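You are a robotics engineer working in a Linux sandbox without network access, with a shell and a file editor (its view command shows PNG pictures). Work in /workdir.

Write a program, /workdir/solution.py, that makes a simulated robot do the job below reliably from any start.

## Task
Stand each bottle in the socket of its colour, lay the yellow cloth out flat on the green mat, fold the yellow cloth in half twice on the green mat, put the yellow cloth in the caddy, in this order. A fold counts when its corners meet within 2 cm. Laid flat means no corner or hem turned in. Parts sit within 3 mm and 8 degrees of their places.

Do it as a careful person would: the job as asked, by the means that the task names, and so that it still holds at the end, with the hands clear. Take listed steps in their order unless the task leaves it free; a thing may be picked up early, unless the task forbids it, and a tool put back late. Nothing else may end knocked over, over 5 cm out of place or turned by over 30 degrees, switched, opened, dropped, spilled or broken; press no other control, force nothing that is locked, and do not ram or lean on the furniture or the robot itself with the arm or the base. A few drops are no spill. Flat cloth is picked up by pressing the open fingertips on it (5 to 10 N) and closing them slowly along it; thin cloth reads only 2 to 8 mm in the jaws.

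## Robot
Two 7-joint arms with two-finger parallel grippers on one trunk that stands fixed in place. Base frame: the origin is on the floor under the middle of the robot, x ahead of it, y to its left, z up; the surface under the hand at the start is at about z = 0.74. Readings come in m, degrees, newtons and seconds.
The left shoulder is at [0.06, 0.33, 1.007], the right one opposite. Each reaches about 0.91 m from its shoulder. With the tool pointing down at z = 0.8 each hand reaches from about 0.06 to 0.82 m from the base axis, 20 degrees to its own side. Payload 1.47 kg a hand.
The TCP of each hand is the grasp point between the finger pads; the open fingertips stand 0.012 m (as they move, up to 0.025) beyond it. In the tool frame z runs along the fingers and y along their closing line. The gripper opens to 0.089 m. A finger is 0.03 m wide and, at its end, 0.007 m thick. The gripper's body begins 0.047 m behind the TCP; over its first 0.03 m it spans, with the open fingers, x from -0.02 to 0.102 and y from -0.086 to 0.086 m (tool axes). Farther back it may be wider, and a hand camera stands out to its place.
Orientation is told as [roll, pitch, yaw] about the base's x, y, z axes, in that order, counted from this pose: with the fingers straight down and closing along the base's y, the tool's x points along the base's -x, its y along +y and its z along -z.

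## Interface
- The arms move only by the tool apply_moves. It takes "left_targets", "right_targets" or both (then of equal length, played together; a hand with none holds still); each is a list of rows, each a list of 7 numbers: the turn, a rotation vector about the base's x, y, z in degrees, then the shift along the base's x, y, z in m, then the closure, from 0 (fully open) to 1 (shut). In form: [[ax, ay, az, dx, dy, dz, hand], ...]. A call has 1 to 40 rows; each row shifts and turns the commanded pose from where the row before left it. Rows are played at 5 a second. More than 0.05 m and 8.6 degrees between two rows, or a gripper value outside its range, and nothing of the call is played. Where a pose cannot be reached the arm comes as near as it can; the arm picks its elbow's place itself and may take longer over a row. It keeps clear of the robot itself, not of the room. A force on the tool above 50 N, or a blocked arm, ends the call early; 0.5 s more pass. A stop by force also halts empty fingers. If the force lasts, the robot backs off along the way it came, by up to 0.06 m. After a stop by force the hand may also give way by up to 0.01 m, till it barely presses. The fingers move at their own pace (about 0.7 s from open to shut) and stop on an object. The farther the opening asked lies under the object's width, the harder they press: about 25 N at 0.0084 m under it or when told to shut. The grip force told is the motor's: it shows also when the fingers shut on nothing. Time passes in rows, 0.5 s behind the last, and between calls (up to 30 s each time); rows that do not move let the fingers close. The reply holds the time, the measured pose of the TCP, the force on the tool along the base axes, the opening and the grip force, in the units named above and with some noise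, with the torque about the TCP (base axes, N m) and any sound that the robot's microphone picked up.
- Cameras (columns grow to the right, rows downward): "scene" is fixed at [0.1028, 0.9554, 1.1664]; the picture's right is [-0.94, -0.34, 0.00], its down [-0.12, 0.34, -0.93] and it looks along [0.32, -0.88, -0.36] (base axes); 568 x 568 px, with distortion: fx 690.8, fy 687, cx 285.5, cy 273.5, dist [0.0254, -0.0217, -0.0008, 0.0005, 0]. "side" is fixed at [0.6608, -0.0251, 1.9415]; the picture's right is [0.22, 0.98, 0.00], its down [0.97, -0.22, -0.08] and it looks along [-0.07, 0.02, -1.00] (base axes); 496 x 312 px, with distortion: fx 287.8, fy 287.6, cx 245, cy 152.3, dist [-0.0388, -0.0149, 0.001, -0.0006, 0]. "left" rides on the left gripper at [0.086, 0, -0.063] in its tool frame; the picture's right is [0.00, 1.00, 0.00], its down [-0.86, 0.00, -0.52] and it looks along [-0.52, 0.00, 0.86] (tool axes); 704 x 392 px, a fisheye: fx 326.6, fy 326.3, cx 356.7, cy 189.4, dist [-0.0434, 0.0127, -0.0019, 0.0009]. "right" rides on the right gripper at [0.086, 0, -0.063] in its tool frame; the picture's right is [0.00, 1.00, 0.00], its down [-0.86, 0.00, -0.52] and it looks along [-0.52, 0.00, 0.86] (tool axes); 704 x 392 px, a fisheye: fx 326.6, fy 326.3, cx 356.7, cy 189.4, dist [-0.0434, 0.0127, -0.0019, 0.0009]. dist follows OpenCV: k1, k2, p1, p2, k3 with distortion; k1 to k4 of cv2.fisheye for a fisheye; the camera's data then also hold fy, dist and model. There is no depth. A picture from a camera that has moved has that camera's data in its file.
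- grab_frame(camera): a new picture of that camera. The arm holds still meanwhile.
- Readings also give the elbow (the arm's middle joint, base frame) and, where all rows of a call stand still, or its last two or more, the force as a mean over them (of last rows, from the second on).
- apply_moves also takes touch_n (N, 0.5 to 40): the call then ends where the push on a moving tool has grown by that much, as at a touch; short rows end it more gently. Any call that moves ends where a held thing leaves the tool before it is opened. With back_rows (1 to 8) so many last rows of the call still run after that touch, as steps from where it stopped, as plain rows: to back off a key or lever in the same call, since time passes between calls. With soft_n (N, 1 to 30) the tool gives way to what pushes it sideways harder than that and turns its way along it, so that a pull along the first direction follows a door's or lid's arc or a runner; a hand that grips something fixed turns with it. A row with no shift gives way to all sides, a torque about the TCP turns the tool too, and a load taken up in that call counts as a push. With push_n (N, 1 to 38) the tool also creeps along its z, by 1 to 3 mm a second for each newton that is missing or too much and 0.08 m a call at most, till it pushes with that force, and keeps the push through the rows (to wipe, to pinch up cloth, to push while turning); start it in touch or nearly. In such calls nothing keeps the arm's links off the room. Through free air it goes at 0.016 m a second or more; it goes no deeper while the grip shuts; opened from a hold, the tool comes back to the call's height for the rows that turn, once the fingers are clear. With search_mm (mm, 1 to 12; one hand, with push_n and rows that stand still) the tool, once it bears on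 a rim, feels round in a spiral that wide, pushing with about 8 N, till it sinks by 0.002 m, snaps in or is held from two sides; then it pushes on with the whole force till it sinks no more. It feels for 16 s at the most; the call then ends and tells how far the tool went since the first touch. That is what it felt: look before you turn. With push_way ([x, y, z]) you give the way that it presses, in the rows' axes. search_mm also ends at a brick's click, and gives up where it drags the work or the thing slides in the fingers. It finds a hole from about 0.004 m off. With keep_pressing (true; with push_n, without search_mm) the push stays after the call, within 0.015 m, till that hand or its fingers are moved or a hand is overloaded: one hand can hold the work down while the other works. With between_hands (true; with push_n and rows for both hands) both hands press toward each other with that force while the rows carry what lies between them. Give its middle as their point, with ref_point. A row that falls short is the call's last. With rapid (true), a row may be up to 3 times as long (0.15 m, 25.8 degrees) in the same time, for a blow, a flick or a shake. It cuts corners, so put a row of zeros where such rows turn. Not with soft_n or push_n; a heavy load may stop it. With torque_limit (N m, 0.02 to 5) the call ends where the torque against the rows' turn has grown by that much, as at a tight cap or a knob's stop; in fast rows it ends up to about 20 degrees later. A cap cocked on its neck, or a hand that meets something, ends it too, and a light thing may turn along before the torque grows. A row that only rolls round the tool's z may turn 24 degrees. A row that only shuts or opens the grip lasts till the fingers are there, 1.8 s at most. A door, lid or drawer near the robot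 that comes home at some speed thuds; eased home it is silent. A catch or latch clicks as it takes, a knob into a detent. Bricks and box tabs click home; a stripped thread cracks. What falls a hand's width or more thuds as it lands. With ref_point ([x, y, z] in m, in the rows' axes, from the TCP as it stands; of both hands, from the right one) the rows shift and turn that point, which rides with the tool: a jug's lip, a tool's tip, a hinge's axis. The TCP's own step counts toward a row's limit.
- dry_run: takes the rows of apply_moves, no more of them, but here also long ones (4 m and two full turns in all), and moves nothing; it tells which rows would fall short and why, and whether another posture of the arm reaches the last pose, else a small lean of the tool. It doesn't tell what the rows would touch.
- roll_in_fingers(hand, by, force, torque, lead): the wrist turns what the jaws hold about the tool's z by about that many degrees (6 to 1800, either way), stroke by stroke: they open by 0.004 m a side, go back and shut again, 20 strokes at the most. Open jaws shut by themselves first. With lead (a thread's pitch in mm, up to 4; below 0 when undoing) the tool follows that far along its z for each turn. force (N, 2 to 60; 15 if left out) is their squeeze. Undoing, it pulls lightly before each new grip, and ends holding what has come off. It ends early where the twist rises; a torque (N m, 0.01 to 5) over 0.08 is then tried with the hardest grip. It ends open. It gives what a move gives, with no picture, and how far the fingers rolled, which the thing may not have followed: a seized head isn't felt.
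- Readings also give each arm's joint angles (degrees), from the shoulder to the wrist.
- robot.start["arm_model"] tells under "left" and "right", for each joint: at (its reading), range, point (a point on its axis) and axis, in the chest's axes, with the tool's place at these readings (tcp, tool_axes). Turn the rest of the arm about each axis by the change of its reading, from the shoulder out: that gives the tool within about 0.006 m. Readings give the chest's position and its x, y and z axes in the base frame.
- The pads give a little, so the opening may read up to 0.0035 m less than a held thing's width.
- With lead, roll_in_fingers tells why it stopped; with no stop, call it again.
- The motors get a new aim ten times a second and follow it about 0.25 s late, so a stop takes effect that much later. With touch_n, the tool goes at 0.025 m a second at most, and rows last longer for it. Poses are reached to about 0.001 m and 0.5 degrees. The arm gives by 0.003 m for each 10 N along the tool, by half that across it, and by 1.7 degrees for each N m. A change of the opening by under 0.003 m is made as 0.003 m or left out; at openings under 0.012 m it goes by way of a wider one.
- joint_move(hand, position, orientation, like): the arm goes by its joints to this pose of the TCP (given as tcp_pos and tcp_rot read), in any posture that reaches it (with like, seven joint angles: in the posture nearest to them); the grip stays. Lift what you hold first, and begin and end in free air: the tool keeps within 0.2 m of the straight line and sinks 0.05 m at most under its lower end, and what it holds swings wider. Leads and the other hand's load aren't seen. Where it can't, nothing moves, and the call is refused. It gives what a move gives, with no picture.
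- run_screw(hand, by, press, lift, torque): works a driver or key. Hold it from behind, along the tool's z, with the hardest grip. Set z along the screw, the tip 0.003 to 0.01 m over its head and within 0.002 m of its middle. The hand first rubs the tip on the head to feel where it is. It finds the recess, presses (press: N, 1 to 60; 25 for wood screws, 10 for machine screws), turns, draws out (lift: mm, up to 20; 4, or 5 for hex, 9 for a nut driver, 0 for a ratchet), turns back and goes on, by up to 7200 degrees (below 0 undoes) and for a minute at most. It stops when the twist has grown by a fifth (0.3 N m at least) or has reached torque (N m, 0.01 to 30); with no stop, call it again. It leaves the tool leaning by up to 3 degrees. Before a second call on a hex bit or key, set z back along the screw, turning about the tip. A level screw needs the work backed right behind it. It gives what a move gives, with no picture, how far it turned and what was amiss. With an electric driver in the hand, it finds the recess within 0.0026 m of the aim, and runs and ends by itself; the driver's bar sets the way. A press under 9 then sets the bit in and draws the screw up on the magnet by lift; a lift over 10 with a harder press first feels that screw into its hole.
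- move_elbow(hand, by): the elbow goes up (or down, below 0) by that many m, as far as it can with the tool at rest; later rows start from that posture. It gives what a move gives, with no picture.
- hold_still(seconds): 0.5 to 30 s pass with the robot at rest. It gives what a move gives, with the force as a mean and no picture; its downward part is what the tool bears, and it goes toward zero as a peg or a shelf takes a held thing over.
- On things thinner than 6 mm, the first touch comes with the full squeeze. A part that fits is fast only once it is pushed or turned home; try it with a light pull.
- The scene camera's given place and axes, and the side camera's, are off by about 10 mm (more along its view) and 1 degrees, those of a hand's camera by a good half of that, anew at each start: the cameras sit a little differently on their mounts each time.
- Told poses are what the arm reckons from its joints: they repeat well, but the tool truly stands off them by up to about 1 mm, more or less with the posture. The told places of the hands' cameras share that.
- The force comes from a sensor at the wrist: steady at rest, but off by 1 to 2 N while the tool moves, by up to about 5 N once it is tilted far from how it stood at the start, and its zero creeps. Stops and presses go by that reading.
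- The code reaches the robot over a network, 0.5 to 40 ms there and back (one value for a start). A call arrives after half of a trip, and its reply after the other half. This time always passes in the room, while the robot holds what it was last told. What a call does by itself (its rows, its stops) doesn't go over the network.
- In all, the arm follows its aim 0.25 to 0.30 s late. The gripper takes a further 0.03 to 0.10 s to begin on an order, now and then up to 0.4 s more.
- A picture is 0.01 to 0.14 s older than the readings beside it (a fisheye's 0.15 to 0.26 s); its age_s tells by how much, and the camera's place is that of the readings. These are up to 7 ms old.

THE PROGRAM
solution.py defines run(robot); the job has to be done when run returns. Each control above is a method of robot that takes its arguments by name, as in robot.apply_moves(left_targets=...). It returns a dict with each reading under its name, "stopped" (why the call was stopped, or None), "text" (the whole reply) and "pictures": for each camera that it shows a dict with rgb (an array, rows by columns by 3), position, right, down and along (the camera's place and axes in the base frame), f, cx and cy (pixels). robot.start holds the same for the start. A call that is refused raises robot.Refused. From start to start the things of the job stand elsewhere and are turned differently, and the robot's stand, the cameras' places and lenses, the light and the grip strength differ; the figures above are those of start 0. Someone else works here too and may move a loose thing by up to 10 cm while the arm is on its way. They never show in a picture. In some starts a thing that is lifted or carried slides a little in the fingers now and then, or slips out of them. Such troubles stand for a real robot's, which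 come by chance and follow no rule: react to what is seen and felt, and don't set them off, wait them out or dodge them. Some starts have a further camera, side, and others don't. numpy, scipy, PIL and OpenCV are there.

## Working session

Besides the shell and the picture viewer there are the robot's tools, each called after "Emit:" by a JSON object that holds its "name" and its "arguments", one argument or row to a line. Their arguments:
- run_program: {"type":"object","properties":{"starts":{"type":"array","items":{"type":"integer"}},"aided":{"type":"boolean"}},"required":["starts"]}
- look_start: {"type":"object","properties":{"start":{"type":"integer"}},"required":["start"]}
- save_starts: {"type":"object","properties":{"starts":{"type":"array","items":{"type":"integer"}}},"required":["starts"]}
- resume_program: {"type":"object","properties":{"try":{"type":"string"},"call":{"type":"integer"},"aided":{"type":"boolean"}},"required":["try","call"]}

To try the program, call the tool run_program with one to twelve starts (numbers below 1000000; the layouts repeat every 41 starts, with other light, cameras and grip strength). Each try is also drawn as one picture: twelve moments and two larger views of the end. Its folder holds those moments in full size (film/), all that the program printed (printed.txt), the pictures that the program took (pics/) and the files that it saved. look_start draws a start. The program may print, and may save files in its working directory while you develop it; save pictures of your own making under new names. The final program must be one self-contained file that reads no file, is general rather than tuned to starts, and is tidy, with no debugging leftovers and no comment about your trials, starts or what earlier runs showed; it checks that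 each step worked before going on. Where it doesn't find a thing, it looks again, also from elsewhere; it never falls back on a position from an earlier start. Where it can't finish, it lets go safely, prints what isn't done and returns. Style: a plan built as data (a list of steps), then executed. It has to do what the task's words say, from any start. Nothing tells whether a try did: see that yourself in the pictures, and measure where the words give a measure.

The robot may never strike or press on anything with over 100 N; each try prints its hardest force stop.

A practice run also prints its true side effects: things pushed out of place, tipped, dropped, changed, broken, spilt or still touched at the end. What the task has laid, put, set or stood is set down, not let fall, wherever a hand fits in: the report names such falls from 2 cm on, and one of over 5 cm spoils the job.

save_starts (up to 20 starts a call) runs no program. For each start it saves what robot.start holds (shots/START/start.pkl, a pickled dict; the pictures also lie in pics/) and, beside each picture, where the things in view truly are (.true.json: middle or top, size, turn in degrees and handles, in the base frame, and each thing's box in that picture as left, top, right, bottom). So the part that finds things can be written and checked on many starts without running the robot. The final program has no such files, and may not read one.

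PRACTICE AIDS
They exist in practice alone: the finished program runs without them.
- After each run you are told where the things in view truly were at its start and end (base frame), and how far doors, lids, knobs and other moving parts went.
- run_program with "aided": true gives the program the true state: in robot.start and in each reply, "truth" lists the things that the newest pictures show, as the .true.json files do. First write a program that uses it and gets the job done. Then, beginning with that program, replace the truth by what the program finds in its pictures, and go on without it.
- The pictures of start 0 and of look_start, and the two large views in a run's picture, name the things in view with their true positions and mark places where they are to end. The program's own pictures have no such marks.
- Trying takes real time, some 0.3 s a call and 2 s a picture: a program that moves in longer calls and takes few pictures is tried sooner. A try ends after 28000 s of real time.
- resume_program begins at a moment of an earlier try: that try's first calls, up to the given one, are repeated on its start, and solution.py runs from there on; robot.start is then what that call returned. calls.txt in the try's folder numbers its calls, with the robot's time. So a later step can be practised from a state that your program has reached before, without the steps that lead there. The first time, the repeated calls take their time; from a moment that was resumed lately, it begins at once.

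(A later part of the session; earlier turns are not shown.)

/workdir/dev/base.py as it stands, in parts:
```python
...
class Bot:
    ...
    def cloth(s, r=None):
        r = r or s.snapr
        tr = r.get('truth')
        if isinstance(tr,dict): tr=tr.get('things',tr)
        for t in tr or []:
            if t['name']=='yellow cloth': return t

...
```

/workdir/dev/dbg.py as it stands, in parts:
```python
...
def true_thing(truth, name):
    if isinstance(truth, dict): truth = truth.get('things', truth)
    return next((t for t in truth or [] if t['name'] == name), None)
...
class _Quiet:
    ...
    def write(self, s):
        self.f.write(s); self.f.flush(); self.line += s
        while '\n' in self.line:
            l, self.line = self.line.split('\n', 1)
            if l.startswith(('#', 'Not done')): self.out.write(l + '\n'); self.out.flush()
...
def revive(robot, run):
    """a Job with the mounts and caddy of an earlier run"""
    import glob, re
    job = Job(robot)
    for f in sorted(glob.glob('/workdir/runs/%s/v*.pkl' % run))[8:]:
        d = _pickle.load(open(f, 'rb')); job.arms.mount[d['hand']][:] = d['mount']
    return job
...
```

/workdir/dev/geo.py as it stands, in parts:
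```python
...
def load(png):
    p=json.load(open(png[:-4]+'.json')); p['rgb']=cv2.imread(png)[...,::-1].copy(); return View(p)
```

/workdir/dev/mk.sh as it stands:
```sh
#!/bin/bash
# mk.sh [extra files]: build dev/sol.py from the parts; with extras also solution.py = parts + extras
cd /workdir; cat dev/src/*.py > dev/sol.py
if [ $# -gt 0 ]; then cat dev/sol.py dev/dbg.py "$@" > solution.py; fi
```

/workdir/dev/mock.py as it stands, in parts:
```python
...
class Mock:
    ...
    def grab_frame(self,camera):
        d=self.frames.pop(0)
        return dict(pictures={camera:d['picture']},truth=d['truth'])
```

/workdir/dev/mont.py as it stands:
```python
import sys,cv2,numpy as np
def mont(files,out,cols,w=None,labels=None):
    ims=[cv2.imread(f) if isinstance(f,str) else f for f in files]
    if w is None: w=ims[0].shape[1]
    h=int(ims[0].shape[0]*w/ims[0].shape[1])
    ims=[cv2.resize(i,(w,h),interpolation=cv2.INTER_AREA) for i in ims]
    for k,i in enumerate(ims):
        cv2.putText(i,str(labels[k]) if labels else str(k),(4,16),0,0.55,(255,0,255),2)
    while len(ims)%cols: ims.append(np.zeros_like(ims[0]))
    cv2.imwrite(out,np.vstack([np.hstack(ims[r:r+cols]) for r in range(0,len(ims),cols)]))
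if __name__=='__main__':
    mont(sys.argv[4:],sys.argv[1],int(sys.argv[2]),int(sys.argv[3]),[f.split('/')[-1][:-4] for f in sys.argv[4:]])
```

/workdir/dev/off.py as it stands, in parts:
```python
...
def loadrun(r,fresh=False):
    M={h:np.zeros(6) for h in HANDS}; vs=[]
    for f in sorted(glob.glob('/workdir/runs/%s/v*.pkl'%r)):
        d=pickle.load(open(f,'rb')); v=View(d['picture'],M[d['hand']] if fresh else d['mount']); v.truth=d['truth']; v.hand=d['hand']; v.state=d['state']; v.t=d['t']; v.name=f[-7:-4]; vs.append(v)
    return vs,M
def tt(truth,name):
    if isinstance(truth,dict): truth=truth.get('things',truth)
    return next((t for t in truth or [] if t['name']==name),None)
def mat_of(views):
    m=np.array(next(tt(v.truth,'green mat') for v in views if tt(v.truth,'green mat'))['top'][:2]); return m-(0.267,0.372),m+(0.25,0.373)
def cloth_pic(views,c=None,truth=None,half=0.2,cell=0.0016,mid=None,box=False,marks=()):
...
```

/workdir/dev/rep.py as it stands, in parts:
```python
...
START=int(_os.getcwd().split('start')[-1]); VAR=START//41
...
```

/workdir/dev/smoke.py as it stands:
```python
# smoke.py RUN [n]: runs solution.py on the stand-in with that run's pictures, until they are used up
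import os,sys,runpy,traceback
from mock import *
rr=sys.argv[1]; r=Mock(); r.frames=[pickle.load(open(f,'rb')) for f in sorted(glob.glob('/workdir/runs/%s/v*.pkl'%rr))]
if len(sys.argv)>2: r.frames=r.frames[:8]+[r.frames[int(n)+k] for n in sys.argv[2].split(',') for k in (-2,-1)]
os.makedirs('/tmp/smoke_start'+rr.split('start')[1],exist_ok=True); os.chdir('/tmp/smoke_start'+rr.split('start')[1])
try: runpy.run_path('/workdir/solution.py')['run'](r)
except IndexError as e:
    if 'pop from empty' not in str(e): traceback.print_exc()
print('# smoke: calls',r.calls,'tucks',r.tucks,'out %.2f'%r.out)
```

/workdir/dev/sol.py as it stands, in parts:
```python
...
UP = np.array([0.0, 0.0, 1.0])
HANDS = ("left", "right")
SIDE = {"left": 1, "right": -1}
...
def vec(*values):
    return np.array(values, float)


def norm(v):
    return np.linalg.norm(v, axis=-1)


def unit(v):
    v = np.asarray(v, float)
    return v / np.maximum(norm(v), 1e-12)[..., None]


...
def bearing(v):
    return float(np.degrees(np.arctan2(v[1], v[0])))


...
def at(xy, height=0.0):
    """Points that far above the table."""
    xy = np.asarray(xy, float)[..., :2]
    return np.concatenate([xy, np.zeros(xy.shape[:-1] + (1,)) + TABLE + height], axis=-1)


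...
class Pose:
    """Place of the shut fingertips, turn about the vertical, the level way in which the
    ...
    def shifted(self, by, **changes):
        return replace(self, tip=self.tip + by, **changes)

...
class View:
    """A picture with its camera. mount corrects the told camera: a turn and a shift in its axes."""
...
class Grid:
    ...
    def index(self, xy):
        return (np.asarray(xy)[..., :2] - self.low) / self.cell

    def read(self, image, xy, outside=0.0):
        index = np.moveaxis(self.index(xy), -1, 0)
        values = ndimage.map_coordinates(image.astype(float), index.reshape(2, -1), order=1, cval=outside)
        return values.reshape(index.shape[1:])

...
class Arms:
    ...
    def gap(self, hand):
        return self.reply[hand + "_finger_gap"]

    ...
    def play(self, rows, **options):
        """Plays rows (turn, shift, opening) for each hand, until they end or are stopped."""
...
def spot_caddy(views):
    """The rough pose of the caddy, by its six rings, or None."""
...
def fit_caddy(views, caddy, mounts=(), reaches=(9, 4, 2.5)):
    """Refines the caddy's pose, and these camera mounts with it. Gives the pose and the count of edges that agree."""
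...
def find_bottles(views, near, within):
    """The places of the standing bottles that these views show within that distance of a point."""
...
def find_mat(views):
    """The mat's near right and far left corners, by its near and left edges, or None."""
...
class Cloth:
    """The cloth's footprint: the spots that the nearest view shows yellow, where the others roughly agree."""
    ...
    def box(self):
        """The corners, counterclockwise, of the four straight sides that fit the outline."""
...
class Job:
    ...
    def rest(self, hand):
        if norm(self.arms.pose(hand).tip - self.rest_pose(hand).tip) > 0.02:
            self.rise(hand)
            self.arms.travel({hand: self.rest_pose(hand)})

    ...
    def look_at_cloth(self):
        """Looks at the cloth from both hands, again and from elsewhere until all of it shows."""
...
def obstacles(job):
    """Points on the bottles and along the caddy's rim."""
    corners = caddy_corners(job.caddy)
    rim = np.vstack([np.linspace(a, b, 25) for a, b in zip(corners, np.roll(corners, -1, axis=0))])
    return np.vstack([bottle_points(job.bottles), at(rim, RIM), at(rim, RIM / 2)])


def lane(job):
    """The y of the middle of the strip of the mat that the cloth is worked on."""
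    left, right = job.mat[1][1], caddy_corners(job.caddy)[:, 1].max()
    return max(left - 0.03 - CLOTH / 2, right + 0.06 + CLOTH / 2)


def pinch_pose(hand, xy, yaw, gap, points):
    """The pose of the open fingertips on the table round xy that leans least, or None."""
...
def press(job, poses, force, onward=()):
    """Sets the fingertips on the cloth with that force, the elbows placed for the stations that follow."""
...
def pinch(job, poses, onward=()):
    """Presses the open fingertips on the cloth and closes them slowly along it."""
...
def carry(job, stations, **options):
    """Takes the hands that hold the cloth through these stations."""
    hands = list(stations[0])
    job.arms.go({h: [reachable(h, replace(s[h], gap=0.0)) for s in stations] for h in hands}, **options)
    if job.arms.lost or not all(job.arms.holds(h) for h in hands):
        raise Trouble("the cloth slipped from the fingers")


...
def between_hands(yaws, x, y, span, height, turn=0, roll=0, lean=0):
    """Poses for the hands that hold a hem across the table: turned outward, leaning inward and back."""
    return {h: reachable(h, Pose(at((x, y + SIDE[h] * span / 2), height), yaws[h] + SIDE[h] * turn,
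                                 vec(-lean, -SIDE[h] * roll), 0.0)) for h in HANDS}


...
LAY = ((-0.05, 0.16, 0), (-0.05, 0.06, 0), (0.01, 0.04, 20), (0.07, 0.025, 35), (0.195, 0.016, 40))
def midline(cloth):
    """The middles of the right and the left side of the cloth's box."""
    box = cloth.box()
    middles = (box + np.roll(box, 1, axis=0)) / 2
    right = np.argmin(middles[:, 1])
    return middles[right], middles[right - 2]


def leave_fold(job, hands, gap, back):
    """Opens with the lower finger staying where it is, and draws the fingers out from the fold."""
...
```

```bash
cd /workdir/dev; cat > v1.py <<'E'
def bottles_stand(job): return True
def resumed(robot, run):
    """a Job as the run had it"""
    import glob
    job=revive(robot,run); job.arms.truth=None
    ds=[_pickle.load(open(f,'rb')) for f in sorted(glob.glob('/workdir/runs/%s/v*.pkl'%run))[:8]]
    views=[View(d['picture'],job.arms.mount[d['hand']]) for d in ds]
    job.caddy=job.home=fit_caddy(views,spot_caddy(views[:2]))[0]; job.mat=find_mat(views[:2]); job.bottles=find_bottles(views[2:],job.caddy[:2],0.3)
    job.aim=vec(job.mat[0][0]+0.13,lane(job))
    return job
def snap(job):
    r=job.arms.robot.grab_frame(camera='scene'); c=true_thing(r.get('truth'),'yellow cloth')
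    if c: print('# ',(np.array(c['own_corners'])-job.arms.pose('left').tip).round(3).tolist())
def run(robot):
    job=resumed(robot,'045_start%d'%START); job.look_at_cloth(); LAST[0]='fold_second'
    right, left = midline(job.cloth)
    job.rest("right")
    pose = pinch_pose("left", (left + right) / 2, bearing(left - right) + 90, 0.055, obstacles(job))
    pinch(job, {"left": pose}); snap(job)
    carry(job, [{"left": pose.shifted(LAY[0][1] * UP)}], step=0.02); snap(job)
    near, y = job.mat[0][0], job.mat[1][1] - 0.13
    for x, height, lean in LAY:
        carry(job, [{"left": Pose(at((near + x, y), height), 90.0, vec(-lean, 0))}], step=0.02); snap(job)
    leave_fold(job, ["left"], 0.03, vec(0.035, 0, 0)); snap(job)
    job.look_at_cloth()
E
./mk.sh dev/rep.py dev/v1.py;  python3 smoke.py 045_start83 2>&1 | tail -5 | cut -c1-200
```

```text
#  [[0.162, -0.214, -0.024], [0.151, -0.068, -0.024], [0.025, 0.033, -0.024], [0.235, -0.056, -0.024]]
#  [[0.037, -0.214, -0.015], [0.026, -0.068, -0.015], [-0.1, 0.033, -0.015], [0.11, -0.056, -0.015]]
#  [[0.013, -0.214, -0.105], [0.002, -0.068, -0.105], [-0.124, 0.033, -0.105], [0.086, -0.056, -0.105]]
# look 4 fold_second A1.02 box 311 313 313 313 f8 |0.99 z 3 1 1 1 d 445 xy 445 t0
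# smoke: calls 17 tucks 1 out 0.44
```

Emit:
{"name": "resume_program", "arguments": {
  "try": "runs/045_start83",
  "call": 75,
  "aided": true
}}

```text
start 83: the program ran to its end; ended at 187 s after 31 calls; force stops 0; side effects: none; picture: runs/046_start83/film.png
truly, at the start (base frame, m): bike wash bottle middle [0.368, -0.117, 0.803], turned -110.0 degrees; wet lube bottle middle [0.36, -0.039, 0.799], turned -97.0 degrees; chain cleaner bottle middle [0.37, 0.035, 0.798], turned -84.0 degrees; dry lube bottle middle [0.472, 0.037, 0.799], turned -70.0 degrees; frame polish bottle middle [0.465, -0.035, 0.794], turned -70.0 degrees; tyre sealant bottle middle [0.474, -0.115, 0.801], turned -70.0 degrees; yellow cloth middle [0.503, 0.299, 0.76], its own corners [[0.525, 0.154, 0.741], [0.514, 0.3, 0.741], [0.388, 0.401, 0.741], [0.598, 0.312, 0.741]], 30% lying open; green mat top [0.56, 0.125, 0.74], turned -90.0 degrees; caddy top [0.425, -0.041, 0.744], turned -90.0 degrees; folded red jersey middle [0.455, -0.375, 0.771], turned -89.0 degrees; care caddy middle [0.46, -0.075, 0.755], turned -90.0 degrees; folded red jersey middle [0.465, -0.37, 0.75], turned -91.0 degrees
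truly, at the end (base frame, m): bike wash bottle middle [0.368, -0.117, 0.803], turned -110.0 degrees; wet lube bottle middle [0.36, -0.039, 0.799], turned -97.0 degrees; chain cleaner bottle middle [0.37, 0.035, 0.798], turned -84.0 degrees; dry lube bottle middle [0.472, 0.037, 0.799], turned -70.0 degrees; frame polish bottle middle [0.465, -0.035, 0.794], turned -70.0 degrees; tyre sealant bottle middle [0.474, -0.115, 0.801], turned -70.0 degrees; yellow cloth middle [0.427, 0.37, 0.747], its own corners [[0.356, 0.459, 0.744], [0.351, 0.406, 0.741], [0.342, 0.436, 0.741], [0.346, 0.441, 0.744]], 26% lying open; green mat top [0.56, 0.125, 0.74], turned -90.0 degrees; caddy top [0.425, -0.041, 0.744], turned -90.0 degrees; new bearing middle [0.588, 0.613, 0.762], turned -90.0 degrees; care caddy middle [0.46, -0.075, 0.755], turned -90.0 degrees; scrap tin middle [0.675, 0.575, 0.754], turned -90.0 degrees
# look 2 start A0.53 |0.50 z 8 8 9 1 t152
#  [[-0.076, -0.143, 0.007], [-0.064, 0.131, 0.005], [-0.066, 0.139, 0.007], [-0.075, -0.139, -0.001]]
#  [[-0.083, -0.006, -0.135], [-0.043, 0.008, -0.138], [-0.065, 0.012, -0.149], [-0.068, -0.004, -0.146]]
#  [[0.002, 0.077, -0.139], [0.003, 0.04, -0.139], [0.01, 0.061, -0.15], [-0.004, 0.06, -0.15]]
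#  [[0.003, 0.071, -0.141], [0.041, -0.002, -0.125], [0.035, 0.041, -0.147], [0.002, 0.054, -0.151]]
#  [[-0.044, 0.075, -0.12], [-0.017, 0.004, -0.101], [-0.023, 0.045, -0.128], [-0.049, 0.054, -0.131]]
#  [[-0.123, 0.089, -0.044], [-0.104, 0.034, -0.06], [-0.102, 0.065, -0.067], [-0.121, 0.07, -0.059]]
#  [[-0.132, 0.092, -0.011], [-0.136, 0.039, -0.014], [-0.145, 0.069, -0.014], [-0.142, 0.074, -0.012]]
#  [[-0.155, 0.092, -0.102], [-0.16, 0.039, -0.105], [-0.169, 0.069, -0.105], [-0.165, 0.074, -0.102]]
# look 4 fold_second A0.26 box 149 156 160 167 f13 |0.26 z 4 1 1 4 d 53 xy 53 t186
```

```bash
cd /workdir/dev; ls ../runs/046_start83/pics | tr '\n' ' '; python3 - <<'E'
import glob,cv2
from mont import mont
fs=[f for f in sorted(glob.glob('/workdir/runs/046_start83/pics/*scene.png')) if '/000' not in f]
mont([cv2.resize(cv2.imread(f)[230:530,130:470],None,fx=1.3,fy=1.3,interpolation=cv2.INTER_CUBIC) for f in fs],'m1.png',4)
E
```

```text
095_right.json 095_right.png 099_left.json 099_left.png 100_right.json 100_right.png 110_scene.json 110_scene.png 112_scene.json 112_scene.png 114_scene.json 114_scene.png 116_scene.json 116_scene.png 118_scene.json 118_scene.png 120_scene.json 120_scene.png 122_scene.json 122_scene.png 125_scene.json 125_scene.png 128_left.json 128_left.png 129_right.json 129_right.png 
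```

View /workdir/dev/m1.png

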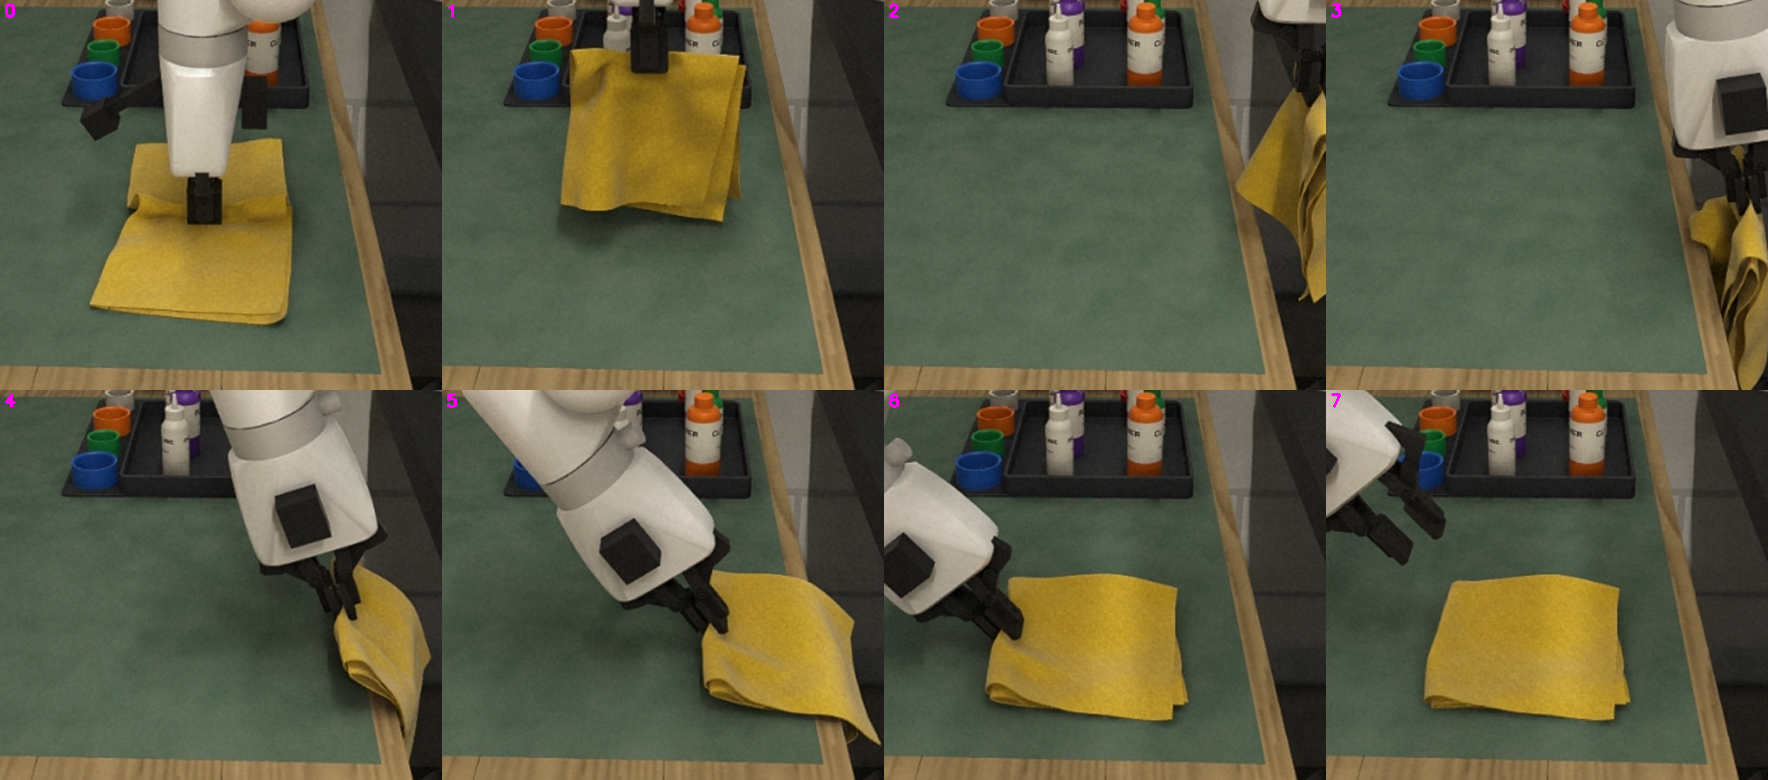

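```bash
cd /workdir/dev; for s in 42 44 60 101 91 9 50 83; do echo -n "$s: "; n=$(grep 'look.*fold_first' ../runs/045_start$s/log.txt | awk '{print $3}'); grep grab ../runs/045_start$s/calls.txt | sed -n "${n}p"; done
python3 - <<'E'
s=open('v1.py').read()
s=s[:s.index('def run(robot)')]
open('res.py','w').write(s+"RUN=int(_os.getcwd().split('/')[-1].split('_')[0]) if _os.getcwd().split('/')[-1][0].isdigit() else 0\n")
E
cat > v2.py <<'E'
def turn_strip(job):
    right, left = midline(job.cloth)
    middle, slant = (left + right) / 2, bearing(left - right)
    job.rest("right")
    press(job, {"left": Pose(at(middle), slant + 90, gap=0.085)}, 4)
    job.aim = vec(job.mat[0][0] + 0.18, lane(job))
    shift = job.aim - middle
    job.arms.play({"left": [[0, 0, -slant / 20, *(shift / 10 * (k < 10)), 0, 0.085] for k in range(20)]}, push_n=4, push_way=[0, 0, -1])
def fold_two(job):
    arms, near = job.arms, job.mat[0][0]
    right, left = midline(job.cloth)
    way = unit(left - right)
    poses = {h: Pose(at(end - SIDE[h] * 0.030 * way, 0.005), bearing(way) + 180 * SIDE[h] - 180 * (h == "right"), -20 * SIDE[h] * way, 0.05) for h, end in zip(HANDS, (left, right))}
    pinch(job, poses)
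    print('# gaps', arms.gap('left'), arms.gap('right')); snap(job)
    span = norm(arms.pose("left").tip[:2] - arms.pose("right").tip[:2]) - 0.001
    yaws = {h: 270.0 * SIDE[h] for h in HANDS}
    carry(job, [between_hands(yaws, *(left + right) / 2, span, 0.18, roll=20)], step=0.025); snap(job)
    y = lane(job)
    carry(job, [between_hands(yaws, near + x, y, span, height, roll=20, lean=lean) for x, height, lean in LAY], step=0.025)
    snap(job)
    leave_fold(job, HANDS, 0.028, vec(0.035, 0, 0))
def run(robot):
    job=resumed(robot,'045_start%d'%START); job.look_at_cloth(); LAST[0]='fold_first'
    turn_strip(job); job.look_at_cloth(); print('# box',job.cloth.box().round(3).tolist())
    LAST[0]='fold_second'
    fold_two(job); job.look_at_cloth()
E
./mk.sh dev/rep.py dev/res.py dev/v2.py; sed -i "s/^if len(sys.argv)>2: r.frames=r.frames\[:8\]/if len(sys.argv)>2: r.frames=r.frames[:8*(len(sys.argv)<4)]/" smoke.py; python3 smoke.py 045_start83 14,16,16,16,16,16 x 2>&1 | tail -8 | cut -c1-200
```

```text
42: 108 204.9 s grab_frame
44: 68 142.7 s grab_frame
60: 90 176.2 s grab_frame
101: 104 200.9 s grab_frame
91: 112 203.4 s grab_frame
9: 132 241.4 s grab_frame
50: 103 210.6 s grab_frame
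83: 75 145.6 s grab_frame
# look 4 fold_first A0.29 box 148 157 176 188 f19 |0.28 z 4 1 1 4 d 10 16 t0
# box [[0.337, 0.455], [0.357, 0.268], [0.51, 0.3], [0.513, 0.448]]
# gaps 0.002 0.002
#  [[-0.071, 0.032, -0.004], [-0.074, -0.008, -0.007], [-0.087, 0.002, -0.007], [-0.084, 0.011, -0.004]]
#  [[-0.074, 0.033, -0.176], [-0.077, -0.007, -0.179], [-0.09, 0.003, -0.179], [-0.087, 0.012, -0.176]]
#  [[-0.133, 0.088, -0.012], [-0.136, 0.048, -0.015], [-0.149, 0.058, -0.015], [-0.146, 0.067, -0.012]]
# look 6 fold_second A0.28 box 145 158 177 185 f19 |0.28 z 4 1 1 4 d 40 xy 40 t0
# smoke: calls 20 tucks 2 out 0.44
```

Emit:
{"name": "resume_program", "arguments": {
  "try": "runs/045_start83",
  "call": 75,
  "aided": true
}}

```text
start 83: the program ran to its end; ended at 222 s after 43 calls; force stops 0; side effects: none; picture: runs/047_start83/film.png
truly, at the start (base frame, m): bike wash bottle middle [0.368, -0.117, 0.803], turned -110.0 degrees; wet lube bottle middle [0.36, -0.039, 0.799], turned -97.0 degrees; chain cleaner bottle middle [0.37, 0.035, 0.798], turned -84.0 degrees; dry lube bottle middle [0.472, 0.037, 0.799], turned -70.0 degrees; frame polish bottle middle [0.465, -0.035, 0.794], turned -70.0 degrees; tyre sealant bottle middle [0.474, -0.115, 0.801], turned -70.0 degrees; yellow cloth middle [0.503, 0.299, 0.76], its own corners [[0.525, 0.154, 0.741], [0.514, 0.3, 0.741], [0.388, 0.401, 0.741], [0.598, 0.312, 0.741]], 30% lying open; green mat top [0.56, 0.125, 0.74], turned -90.0 degrees; caddy top [0.425, -0.041, 0.744], turned -90.0 degrees; folded red jersey middle [0.455, -0.375, 0.771], turned -89.0 degrees; care caddy middle [0.46, -0.075, 0.755], turned -90.0 degrees; folded red jersey middle [0.465, -0.37, 0.75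], turned -91.0 degrees
truly, at the end (base frame, m): bike wash bottle middle [0.368, -0.117, 0.803], turned -110.0 degrees; wet lube bottle middle [0.36, -0.039, 0.799], turned -97.0 degrees; chain cleaner bottle middle [0.37, 0.035, 0.798], turned -84.0 degrees; dry lube bottle middle [0.472, 0.037, 0.799], turned -70.0 degrees; frame polish bottle middle [0.465, -0.035, 0.794], turned -70.0 degrees; tyre sealant bottle middle [0.474, -0.115, 0.801], turned -70.0 degrees; yellow cloth middle [0.409, 0.305, 0.745], its own corners [[0.348, 0.396, 0.745], [0.352, 0.389, 0.742], [0.296, 0.325, 0.741], [0.299, 0.314, 0.756]], 30% lying open; green mat top [0.56, 0.125, 0.74], turned -90.0 degrees; caddy top [0.425, -0.041, 0.744], turned -90.0 degrees; new bearing middle [0.588, 0.613, 0.762], turned -90.0 degrees; care caddy middle [0.46, -0.075, 0.755], turned -90.0 degrees; scrap tin middle [0.675, 0.575, 0.754], turned -90.0 degrees
# look 2 start A0.53 |0.50 z 8 8 9 1 t152
# look 4 fold_first A0.53 box 157 162 309 321 f8 |0.51 z 8 9 9 1 d 4 8 t174
# box [[0.286, 0.336], [0.358, 0.196], [0.642, 0.317], [0.579, 0.467]]
# gaps 0.0067 0.0055
#  [[-0.143, -0.04, 0.001], [0.116, 0.071, 0.001], [0.12, 0.074, 0.002], [-0.141, -0.041, -0.006]]
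#  [[-0.012, 0.035, -0.146], [0.003, 0.026, -0.142], [0.027, -0.022, -0.174], [-0.033, -0.04, -0.177]]
#  [[-0.14, 0.032, -0.01], [-0.135, 0.026, -0.013], [-0.19, -0.039, -0.014], [-0.187, -0.05, 0.001]]
# look 6 fold_second A0.32 box 146 176 195 225 f66 |0.30 z 5 2 1 16 d 96 xy 96 t222
```

```bash
cd /workdir/dev; cat > scn.py <<'E'
import glob,cv2,sys
from mont import mont
fs=[f for r in sys.argv[1:] for f in sorted(glob.glob('/workdir/runs/%s/pics/*scene.png'%r)) if '/000' not in f]
mont([cv2.resize(cv2.imread(f)[230:530,130:470],None,fx=1.2,fy=1.2,interpolation=cv2.INTER_CUBIC) for f in fs],'m1.png',min(4,len(fs)))
E
python3 scn.py 047_start83; cut -c1-230 ../runs/047_start83/log.txt | tail -32
```

```text
   . tuck left [-103.0, 29.0, 114.0, 127.0, -28.0, 68.0, -65.0] [-86.0, 56.0, 111.0, 124.0, -50.0, 86.0, -48.0] [[0.12, 0.56, 1.19], [0.09, 0.51, 1.26]] t169.3 r1 
   . tuck right [-4.0, -56.0, 4.0, 149.0, 3.0, 86.0, -2.0] [-10.0, -57.0, 8.0, 149.0, 7.0, 87.0, -6.0] [[-0.15, -0.28, 1.21], [-0.16, -0.38, 1.22]] t170.4 r1 
   . n15 t174.0 r2 l[0.4632, 0.4835, 1.0602] y180 l[22.0, 0.0] F[-0.2, -0.5, -0.1] g14.5 b[0.48 1.25] p[0.48 1.25] r[0.4633, 0.1432, 1.0602] y-180 l[22.0, -0.0] F[0.7, -0.7, -0.2] g13.5 b[-0.22  1.29] p[-0.22  1.29] 
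# look 4 fold_first A0.53 box 157 162 309 321 f8 |0.51 z 8 9 9 1 d 4 8 t174
# box [[0.286, 0.336], [0.358, 0.196], [0.642, 0.317], [0.579, 0.467]]
   . tuck right [-75.0, -31.0, 113.0, 81.0, 14.0, 70.0, 42.0] [-77.0, -29.0, 116.0, 81.0, 11.0, 69.0, 44.0] [[0.07, -0.16, 1.25], [0.13, -0.22, 1.29]] t175.3 r1 
   . n8 t178.0 r2 l[0.4539, 0.4295, 0.9726] y238 l[15.0, -9.0] F[-0.2, 0.0, -0.1] g32.5 b[0.44 1.28] p[0.44 1.28] r[0.476, 0.2139, 0.9723] y-213 l[8.0, 10.0] F[0.5, 0.1, -0.5] g31.5 b[-0.17  1.25] p[-0.17  1.25] 
   . n3 t179.4 r1 l[0.4504, 0.409, 0.9396] y259 l[13.0, -12.0] F[-0.3, -0.1, -0.1] g38.5 b[0.42 1.29] p[0.42 1.29] r[0.4803, 0.2399, 0.9392] y-225 l[2.0, 14.0] F[0.7, 0.0, -0.2] g36.7 b[-0.16  1.23] p[-0.16  1.23] 
   . n3 t181.2 r1 l[0.4469, 0.3883, 0.9065] y281 l[10.0, -16.0] F[-0.1, -0.1, -0.3] g45.5 b[0.4  1.31] p[0.4  1.31] r[0.4847, 0.2664, 0.9068] y-237 l[-3.0, 18.0] F[0.2, -0.1, 0.1] g46.5 b[-0.15  1.2 ] p[-0.15  1.2 ] 
   . n2 t182.8 r1 l[0.4449, 0.3753, 0.8854] y295 l[8.0, -18.0] F[0.0, 0.0, -0.3] g50.0 b[0.39 1.31] p[0.39 1.31] r[0.4876, 0.2838, 0.8849] y-245 l[-7.0, 21.0] F[0.1, 0.1, -0.1] g50.5 b[-0.15  1.18] p[-0.15  1.18] 
   . n4 t184.6 r1 l[0.4445, 0.3733, 0.7582] y295 l[8.0, -18.0] F[-0.3, -0.1, 0.0] g50.0 b[0.39 1.31] p[0.39 1.31] r[0.4878, 0.2838, 0.7589] y-245 l[-9.0, 18.0] F[0.0, 0.1, -0.2] g50.5 b[-0.13  1.12] p[-0.13  1.12] 
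   . n3 t185.8 r2 l[0.4457, 0.3748, 0.7486] y295 l[8.0, -18.0] F[-0.2, 0.0, -0.3] g50.0 b[0.39 1.3 ] p[0.39 1.3 ] r[0.4881, 0.2841, 0.7479] y-245 l[-9.0, 18.0] F[-0.2, -0.2, -0.2] g50.5 b[-0.13  1.11] p[-0.13  1.11] 
   . n3 t186.9 r3 l[0.4465, 0.3747, 0.7453] y295 l[9.0, -18.0] F[-1.7, -0.5, 8.2] g50.8 b[0.39 1.3 ] p[0.39 1.3 ] r[0.4884, 0.2852, 0.7452] y-245 l[-8.0, 18.0] F[0.2, -1.4, 6.0] g50.8 b[-0.13  1.11] p[-0.13  1.11] 
   . n10 t196.3 r34 l[0.448, 0.3752, 0.7473] y295 l[9.0, -18.0] F[-0.1, 0.4, 7.5] g6.7 b[0.39 1.3 ] p[0.39 1.3 ] r[0.4889, 0.2858, 0.7474] y-245 l[-8.0, 19.0] F[-0.6, -0.8, 6.9] g5.5 b[-0.13  1.11] p[-0.13  1.11] 
# gaps 0.0067 0.0055
#  [[-0.143, -0.04, 0.001], [0.116, 0.071, 0.001], [0.12, 0.074, 0.002], [-0.141, -0.041, -0.006]]
   . n7 t198.4 r10 l[0.464, 0.377, 0.9178] y270 l[-0.0, -20.0] F[0.0, 0.2, -0.5] g2.5 b[0.39 1.31] p[0.39 1.31] r[0.4646, 0.2796, 0.9136] y-270 l[-1.0, 20.0] F[0.0, 0.4, -0.3] g5.5 b[-0.14  1.22] p[-0.14  1.22] 
#  [[-0.012, 0.035, -0.146], [0.003, 0.026, -0.142], [0.027, -0.022, -0.174], [-0.033, -0.04, -0.177]]
   . n25 t205.3 r30 l[0.4875, 0.3628, 0.7554] y270 l[-40.0, -20.0] F[-0.2, 0.1, -0.4] g2.5 b[0.48 1.16] p[0.42 1.19] r[0.488, 0.2646, 0.757] y-270 l[-28.0, 36.0] F[-0.4, 0.3, 0.0] g5.3 b[-0.17  1.09] p[-0.17  1.09] 
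#  [[-0.14, 0.032, -0.01], [-0.135, 0.026, -0.013], [-0.19, -0.039, -0.014], [-0.187, -0.05, 0.001]]
   . n2 t207.1 r6 l[0.4769, 0.3631, 0.7642] y270 l[-40.0, -20.0] F[0.1, 0.5, -0.3] g28.5 b[0.49 1.17] p[0.49 1.17] r[0.4763, 0.2618, 0.7619] y-270 l[-28.0, 36.0] F[0.0, -0.1, -0.1] g28.5 b[-0.16  1.11] p[-0.16  1.12] 
   . n5 t208.8 r3 l[0.5122, 0.3647, 0.8441] y270 l[-40.0, -20.0] F[0.0, 0.2, -0.5] g28.5 b[0.45 1.19] p[0.46 1.19] r[0.5109, 0.2627, 0.8438] y-270 l[-26.0, 39.0] F[0.2, 0.5, 0.4] g28.5 b[-0.19  1.13] p[-0.19  1.13] 
   . tuck right [-128.0, -66.0, 147.0, 48.0, 79.0, 83.0, 106.0] [-121.0, -73.0, 122.0, 48.0, 101.0, 93.0, 106.0] [[0.25, -0.11, 1.06], [0.28, -0.15, 1.14]] t210.2 r1 
   . n3 t211.5 r1 l[0.5122, 0.3641, 0.9405] y270 l[-40.0, -20.0] F[0.1, 0.2, -0.2] g28.5 b[0.43 1.22] p[0.43 1.22] r[0.5114, 0.2625, 0.9403] y-270 l[-25.0, 41.0] F[0.0, 0.6, -0.2] g28.5 b[-0.17  1.18] p[-0.17  1.18] 
   . tuck left [-47.0, 60.0, 71.0, 64.0, -24.0, 122.0, 110.0] [-32.0, 45.0, 35.0, 65.0, -4.0, 118.0, 93.0] [[0.28, 0.43, 1.19], [0.28, 0.34, 1.22]] t213.1 r1 
   . tuck right [-121.0, -66.0, 120.0, 47.0, 99.0, 96.0, 111.0] [-122.0, -64.0, 125.0, 47.0, 95.0, 94.0, 111.0] [[0.24, -0.12, 1.11], [0.27, -0.18, 1.18]] t214.2 r1 
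   . n3 t215.5 r1 l[0.5013, 0.3913, 0.9638] y252 l[-28.0, -16.0] F[0.1, 0.3, -0.1] g25.3 b[0.34 1.27] p[0.34 1.27] r[0.5003, 0.242, 0.9644] y-252 l[-15.0, 33.0] F[0.1, 0.1, -0.2] g25.3 b[-0.16  1.22] p[-0.16  1.22] 
   . tuck right [-110.0, -57.0, 116.0, 58.0, 85.0, 92.0, 92.0] [-115.0, -52.0, 130.0, 58.0, 74.0, 86.0, 93.0] [[0.2, -0.12, 1.16], [0.24, -0.18, 1.22]] t216.7 r1 
   . n5 t218.7 r2 l[0.483, 0.4363, 1.0043] y222 l[-7.0, -9.0] F[-0.4, -0.1, -0.1] g19.2 b[0.26 1.3 ] p[0.26 1.3 ] r[0.4825, 0.2078, 1.0048] y-222 l[0.0, 19.0] F[0.4, -0.2, -0.3] g19.2 b[-0.18  1.26] p[-0.18  1.26] 
   . tuck right [-97.0, -44.0, 117.0, 68.0, 55.0, 80.0, 68.0] [-98.0, -43.0, 121.0, 68.0, 53.0, 78.0, 69.0] [[0.14, -0.12, 1.2], [0.17, -0.19, 1.26]] t219.7 r1 
   . n9 t222.1 r1 l[0.4571, 0.499, 1.0605] y180 l[22.0, 0.0] F[-0.3, -0.5, -0.2] g13.2 b[0.16 1.27] p[0.16 1.27] r[0.4576, 0.1592, 1.0608] y-180 l[22.0, -0.0] F[0.3, -0.6, -0.3] g13.2 b[-0.19  1.28] p[-0.19  1.28] 
# look 6 fold_second A0.32 box 146 176 195 225 f66 |0.30 z 5 2 1 16 d 96 xy 96 t222
```

View /workdir/dev/m1.png

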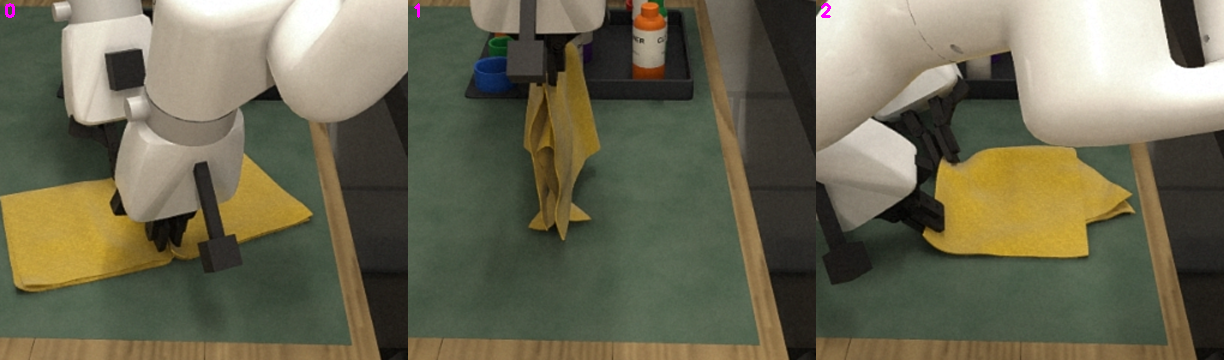

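```bash
cd /workdir/dev; cat > v2.py <<'E'
def turn_strip(job):
    right, left = midline(job.cloth)
    middle, slant = (left + right) / 2, bearing(left - right)
    job.rest("right")
    press(job, {"left": Pose(at(middle), slant + 90, gap=0.085)}, 4)
    job.aim = vec(job.mat[0][0] + 0.18, lane(job))
    shift = job.aim - middle
    job.arms.play({"left": [[0, 0, -1.15 * slant / 20, *(shift / 10 * (k < 10)), 0, 0.085] for k in range(20)]}, push_n=4, push_way=[0, 0, -1])
def fold_two(job):
    arms, near = job.arms, job.mat[0][0]
    right, left = midline(job.cloth)
    way = unit(left - right); rolls = {"left": 0, "right": 24}; inset = {"left": 0.026, "right": 0.030}
    poses = {h: Pose(at(end - SIDE[h] * inset[h] * way, 0.015 * np.sin(np.radians(rolls[h]))), bearing(way) - 90 + 270 * SIDE[h], -rolls[h] * SIDE[h] * way, 0.06) for h, end in zip(HANDS, (left, right))}
    pinch(job, poses)
    g=[arms.gap('left'), arms.gap('right')]; snap(job)
    span = norm(arms.pose("left").tip[:2] - arms.pose("right").tip[:2]) - 0.002
    def station(x, y, height, lean=0):
        return {h: Pose(at((x, y + SIDE[h] * span / 2), height), 270.0 * SIDE[h], vec(-lean, -SIDE[h] * rolls[h])) for h in HANDS}
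    carry(job, [{h: arms.pose(h).shifted(0.06 * UP) for h in HANDS}, station(*(left + right) / 2, 0.18)], step=0.02); snap(job)
    print('# gaps', g, arms.gap('left'), arms.gap('right'))
    carry(job, [station(near + x, lane(job) - 0.04, height, lean) for x, height, lean in LAY], step=0.025)
    snap(job)
    leave_fold(job, HANDS, 0.028, vec(0.035, 0, 0))
def snap(job): job.arms.robot.grab_frame(camera='scene')
def run(robot):
    job=resumed(robot,'045_start%d'%START); job.look_at_cloth(); LAST[0]='fold_first'
    turn_strip(job); job.look_at_cloth(); r,l=midline(job.cloth); print('# slant %.0f'%(bearing(l-r)-90))
    LAST[0]='fold_second'
    fold_two(job); job.look_at_cloth()
E
./mk.sh dev/rep.py dev/res.py dev/v2.py; python3 smoke.py 045_start83 14,16,16,16,16,16 x 2>&1 | tail -4 | cut -c1-200
```

```text
# slant 3
# gaps [0.002, 0.002] 0.002 0.002
# look 6 fold_second A0.28 box 145 158 177 185 f19 |0.28 z 4 1 1 4 d 40 xy 40 t0
# smoke: calls 20 tucks 2 out 0.44
```

Emit:
{"name": "resume_program", "arguments": {
  "try": "runs/045_start83",
  "call": 75,
  "aided": true
}}

```text
start 83: the program ran to its end; ended at 217 s after 43 calls; force stops 0; side effects: none; picture: runs/048_start83/film.png
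truly, at the start (base frame, m): bike wash bottle middle [0.368, -0.117, 0.803], turned -110.0 degrees; wet lube bottle middle [0.36, -0.039, 0.799], turned -97.0 degrees; chain cleaner bottle middle [0.37, 0.035, 0.798], turned -84.0 degrees; dry lube bottle middle [0.472, 0.037, 0.799], turned -70.0 degrees; frame polish bottle middle [0.465, -0.035, 0.794], turned -70.0 degrees; tyre sealant bottle middle [0.474, -0.115, 0.801], turned -70.0 degrees; yellow cloth middle [0.503, 0.299, 0.76], its own corners [[0.525, 0.154, 0.741], [0.514, 0.3, 0.741], [0.388, 0.401, 0.741], [0.598, 0.312, 0.741]], 30% lying open; green mat top [0.56, 0.125, 0.74], turned -90.0 degrees; caddy top [0.425, -0.041, 0.744], turned -90.0 degrees; folded red jersey middle [0.455, -0.375, 0.771], turned -89.0 degrees; care caddy middle [0.46, -0.075, 0.755], turned -90.0 degrees; folded red jersey middle [0.465, -0.37, 0.75], turned -91.0 degrees
truly, at the end (base frame, m): bike wash bottle middle [0.368, -0.117, 0.803], turned -110.0 degrees; wet lube bottle middle [0.36, -0.039, 0.799], turned -97.0 degrees; chain cleaner bottle middle [0.37, 0.035, 0.798], turned -84.0 degrees; dry lube bottle middle [0.472, 0.037, 0.799], turned -70.0 degrees; frame polish bottle middle [0.465, -0.035, 0.794], turned -70.0 degrees; tyre sealant bottle middle [0.474, -0.115, 0.801], turned -70.0 degrees; yellow cloth middle [0.433, 0.275, 0.745], its own corners [[0.366, 0.361, 0.747], [0.371, 0.348, 0.741], [0.34, 0.33, 0.741], [0.366, 0.357, 0.741]], 27% lying open; green mat top [0.56, 0.125, 0.74], turned -90.0 degrees; caddy top [0.425, -0.041, 0.744], turned -90.0 degrees; new bearing middle [0.588, 0.613, 0.762], turned -90.0 degrees; scrap tin middle [0.675, 0.575, 0.754], turned -90.0 degrees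; care caddy middle [0.46, -0.075, 0.755], turned -90.0 degrees
# look 2 start A0.53 |0.50 z 8 8 9 1 t151
# look 4 fold_first A0.53 box 159 159 311 319 f6 |0.51 z 8 9 9 1 d 5 8 t174
# slant 13
# gaps [0.0035, 0.0088] 0.0035 0.004
# look 6 fold_second A0.28 box 148 153 177 183 f24 |0.27 z 7 1 1 1 d 41 xy 40 t217
```

Emit:
{"name": "resume_program", "arguments": {
  "try": "runs/045_start44",
  "call": 68,
  "aided": true
}}

```text
start 44: the program ran to its end; ended at 205 s after 37 calls; force stops 0; side effects: none; picture: runs/049_start44/film.png
truly, at the start (base frame, m): bike wash bottle middle [0.318, -0.117, 0.803], turned -110.0 degrees; wet lube bottle middle [0.31, -0.039, 0.799], turned -97.0 degrees; chain cleaner bottle middle [0.32, 0.035, 0.798], turned -84.0 degrees; dry lube bottle middle [0.422, 0.037, 0.799], turned -70.0 degrees; frame polish bottle middle [0.415, -0.035, 0.794], turned -70.0 degrees; tyre sealant bottle middle [0.424, -0.115, 0.801], turned -70.0 degrees; yellow cloth middle [0.466, 0.319, 0.761], its own corners [[0.502, 0.196, 0.743], [0.498, 0.315, 0.741], [0.348, 0.428, 0.741], [0.551, 0.316, 0.746]], 30% lying open; green mat top [0.51, 0.125, 0.74], turned -90.0 degrees; caddy top [0.375, -0.041, 0.744], turned -90.0 degrees; folded red jersey middle [0.405, -0.375, 0.771], turned -89.0 degrees; folded red jersey middle [0.415, -0.371, 0.75], turned -91.0 degrees; care caddy middle [0.41, -0.075, 0.755], turned -90.0 degrees
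truly, at the end (base frame, m): bike wash bottle middle [0.318, -0.117, 0.803], turned -110.0 degrees; wet lube bottle middle [0.31, -0.039, 0.799], turned -97.0 degrees; chain cleaner bottle middle [0.32, 0.035, 0.798], turned -84.0 degrees; dry lube bottle middle [0.422, 0.037, 0.799], turned -70.0 degrees; frame polish bottle middle [0.415, -0.035, 0.794], turned -70.0 degrees; tyre sealant bottle middle [0.424, -0.115, 0.801], turned -70.0 degrees; yellow cloth middle [0.384, 0.275, 0.744], its own corners [[0.318, 0.365, 0.748], [0.323, 0.345, 0.742], [0.29, 0.325, 0.741], [0.32, 0.359, 0.744]], 28% lying open; green mat top [0.51, 0.125, 0.74], turned -90.0 degrees; caddy top [0.375, -0.041, 0.744], turned -90.0 degrees; new bearing middle [0.538, 0.613, 0.762], turned -90.0 degrees; scrap tin middle [0.625, 0.575, 0.754], turned -90.0 degrees; care caddy middle [0.41, -0.075, 0.755], turned -90.0 degrees
# look 2 start A0.53 |0.53 z 8 9 9 1 t147
# look 4 fold_first A0.53 box 157 158 315 321 f5 |0.52 z 9 9 9 2 d 5 11 t168
# slant 12
# gaps [0.0037, 0.0041] 0.0037 0.0041
# look 6 fold_second A0.29 box 150 154 180 186 f24 |0.28 z 8 2 1 4 d 49 xy 49 t204
```

```bash
cd /workdir/dev; python3 - <<'E'
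from off import *
ims=[]
for r in ('048_start83','049_start44'):
    fs=[f for f in sorted(glob.glob('/workdir/runs/%s/pics/*scene.png'%r)) if '/000' not in f]
    ims+=[cv2.resize(cv2.imread(f)[250:520,170:440],(400,400),interpolation=cv2.INTER_CUBIC) for f in fs]
    vs,M=loadrun(r); c=Cloth(vs[-2:],mat_of(vs)); ims.append(cloth_pic(vs[-2:],c,truth=tt(vs[-1].truth,'yellow cloth'),box=True,half=0.14,cell=0.0007))
mont(ims,'m1.png',4)
E
```

```text
(no output)
```

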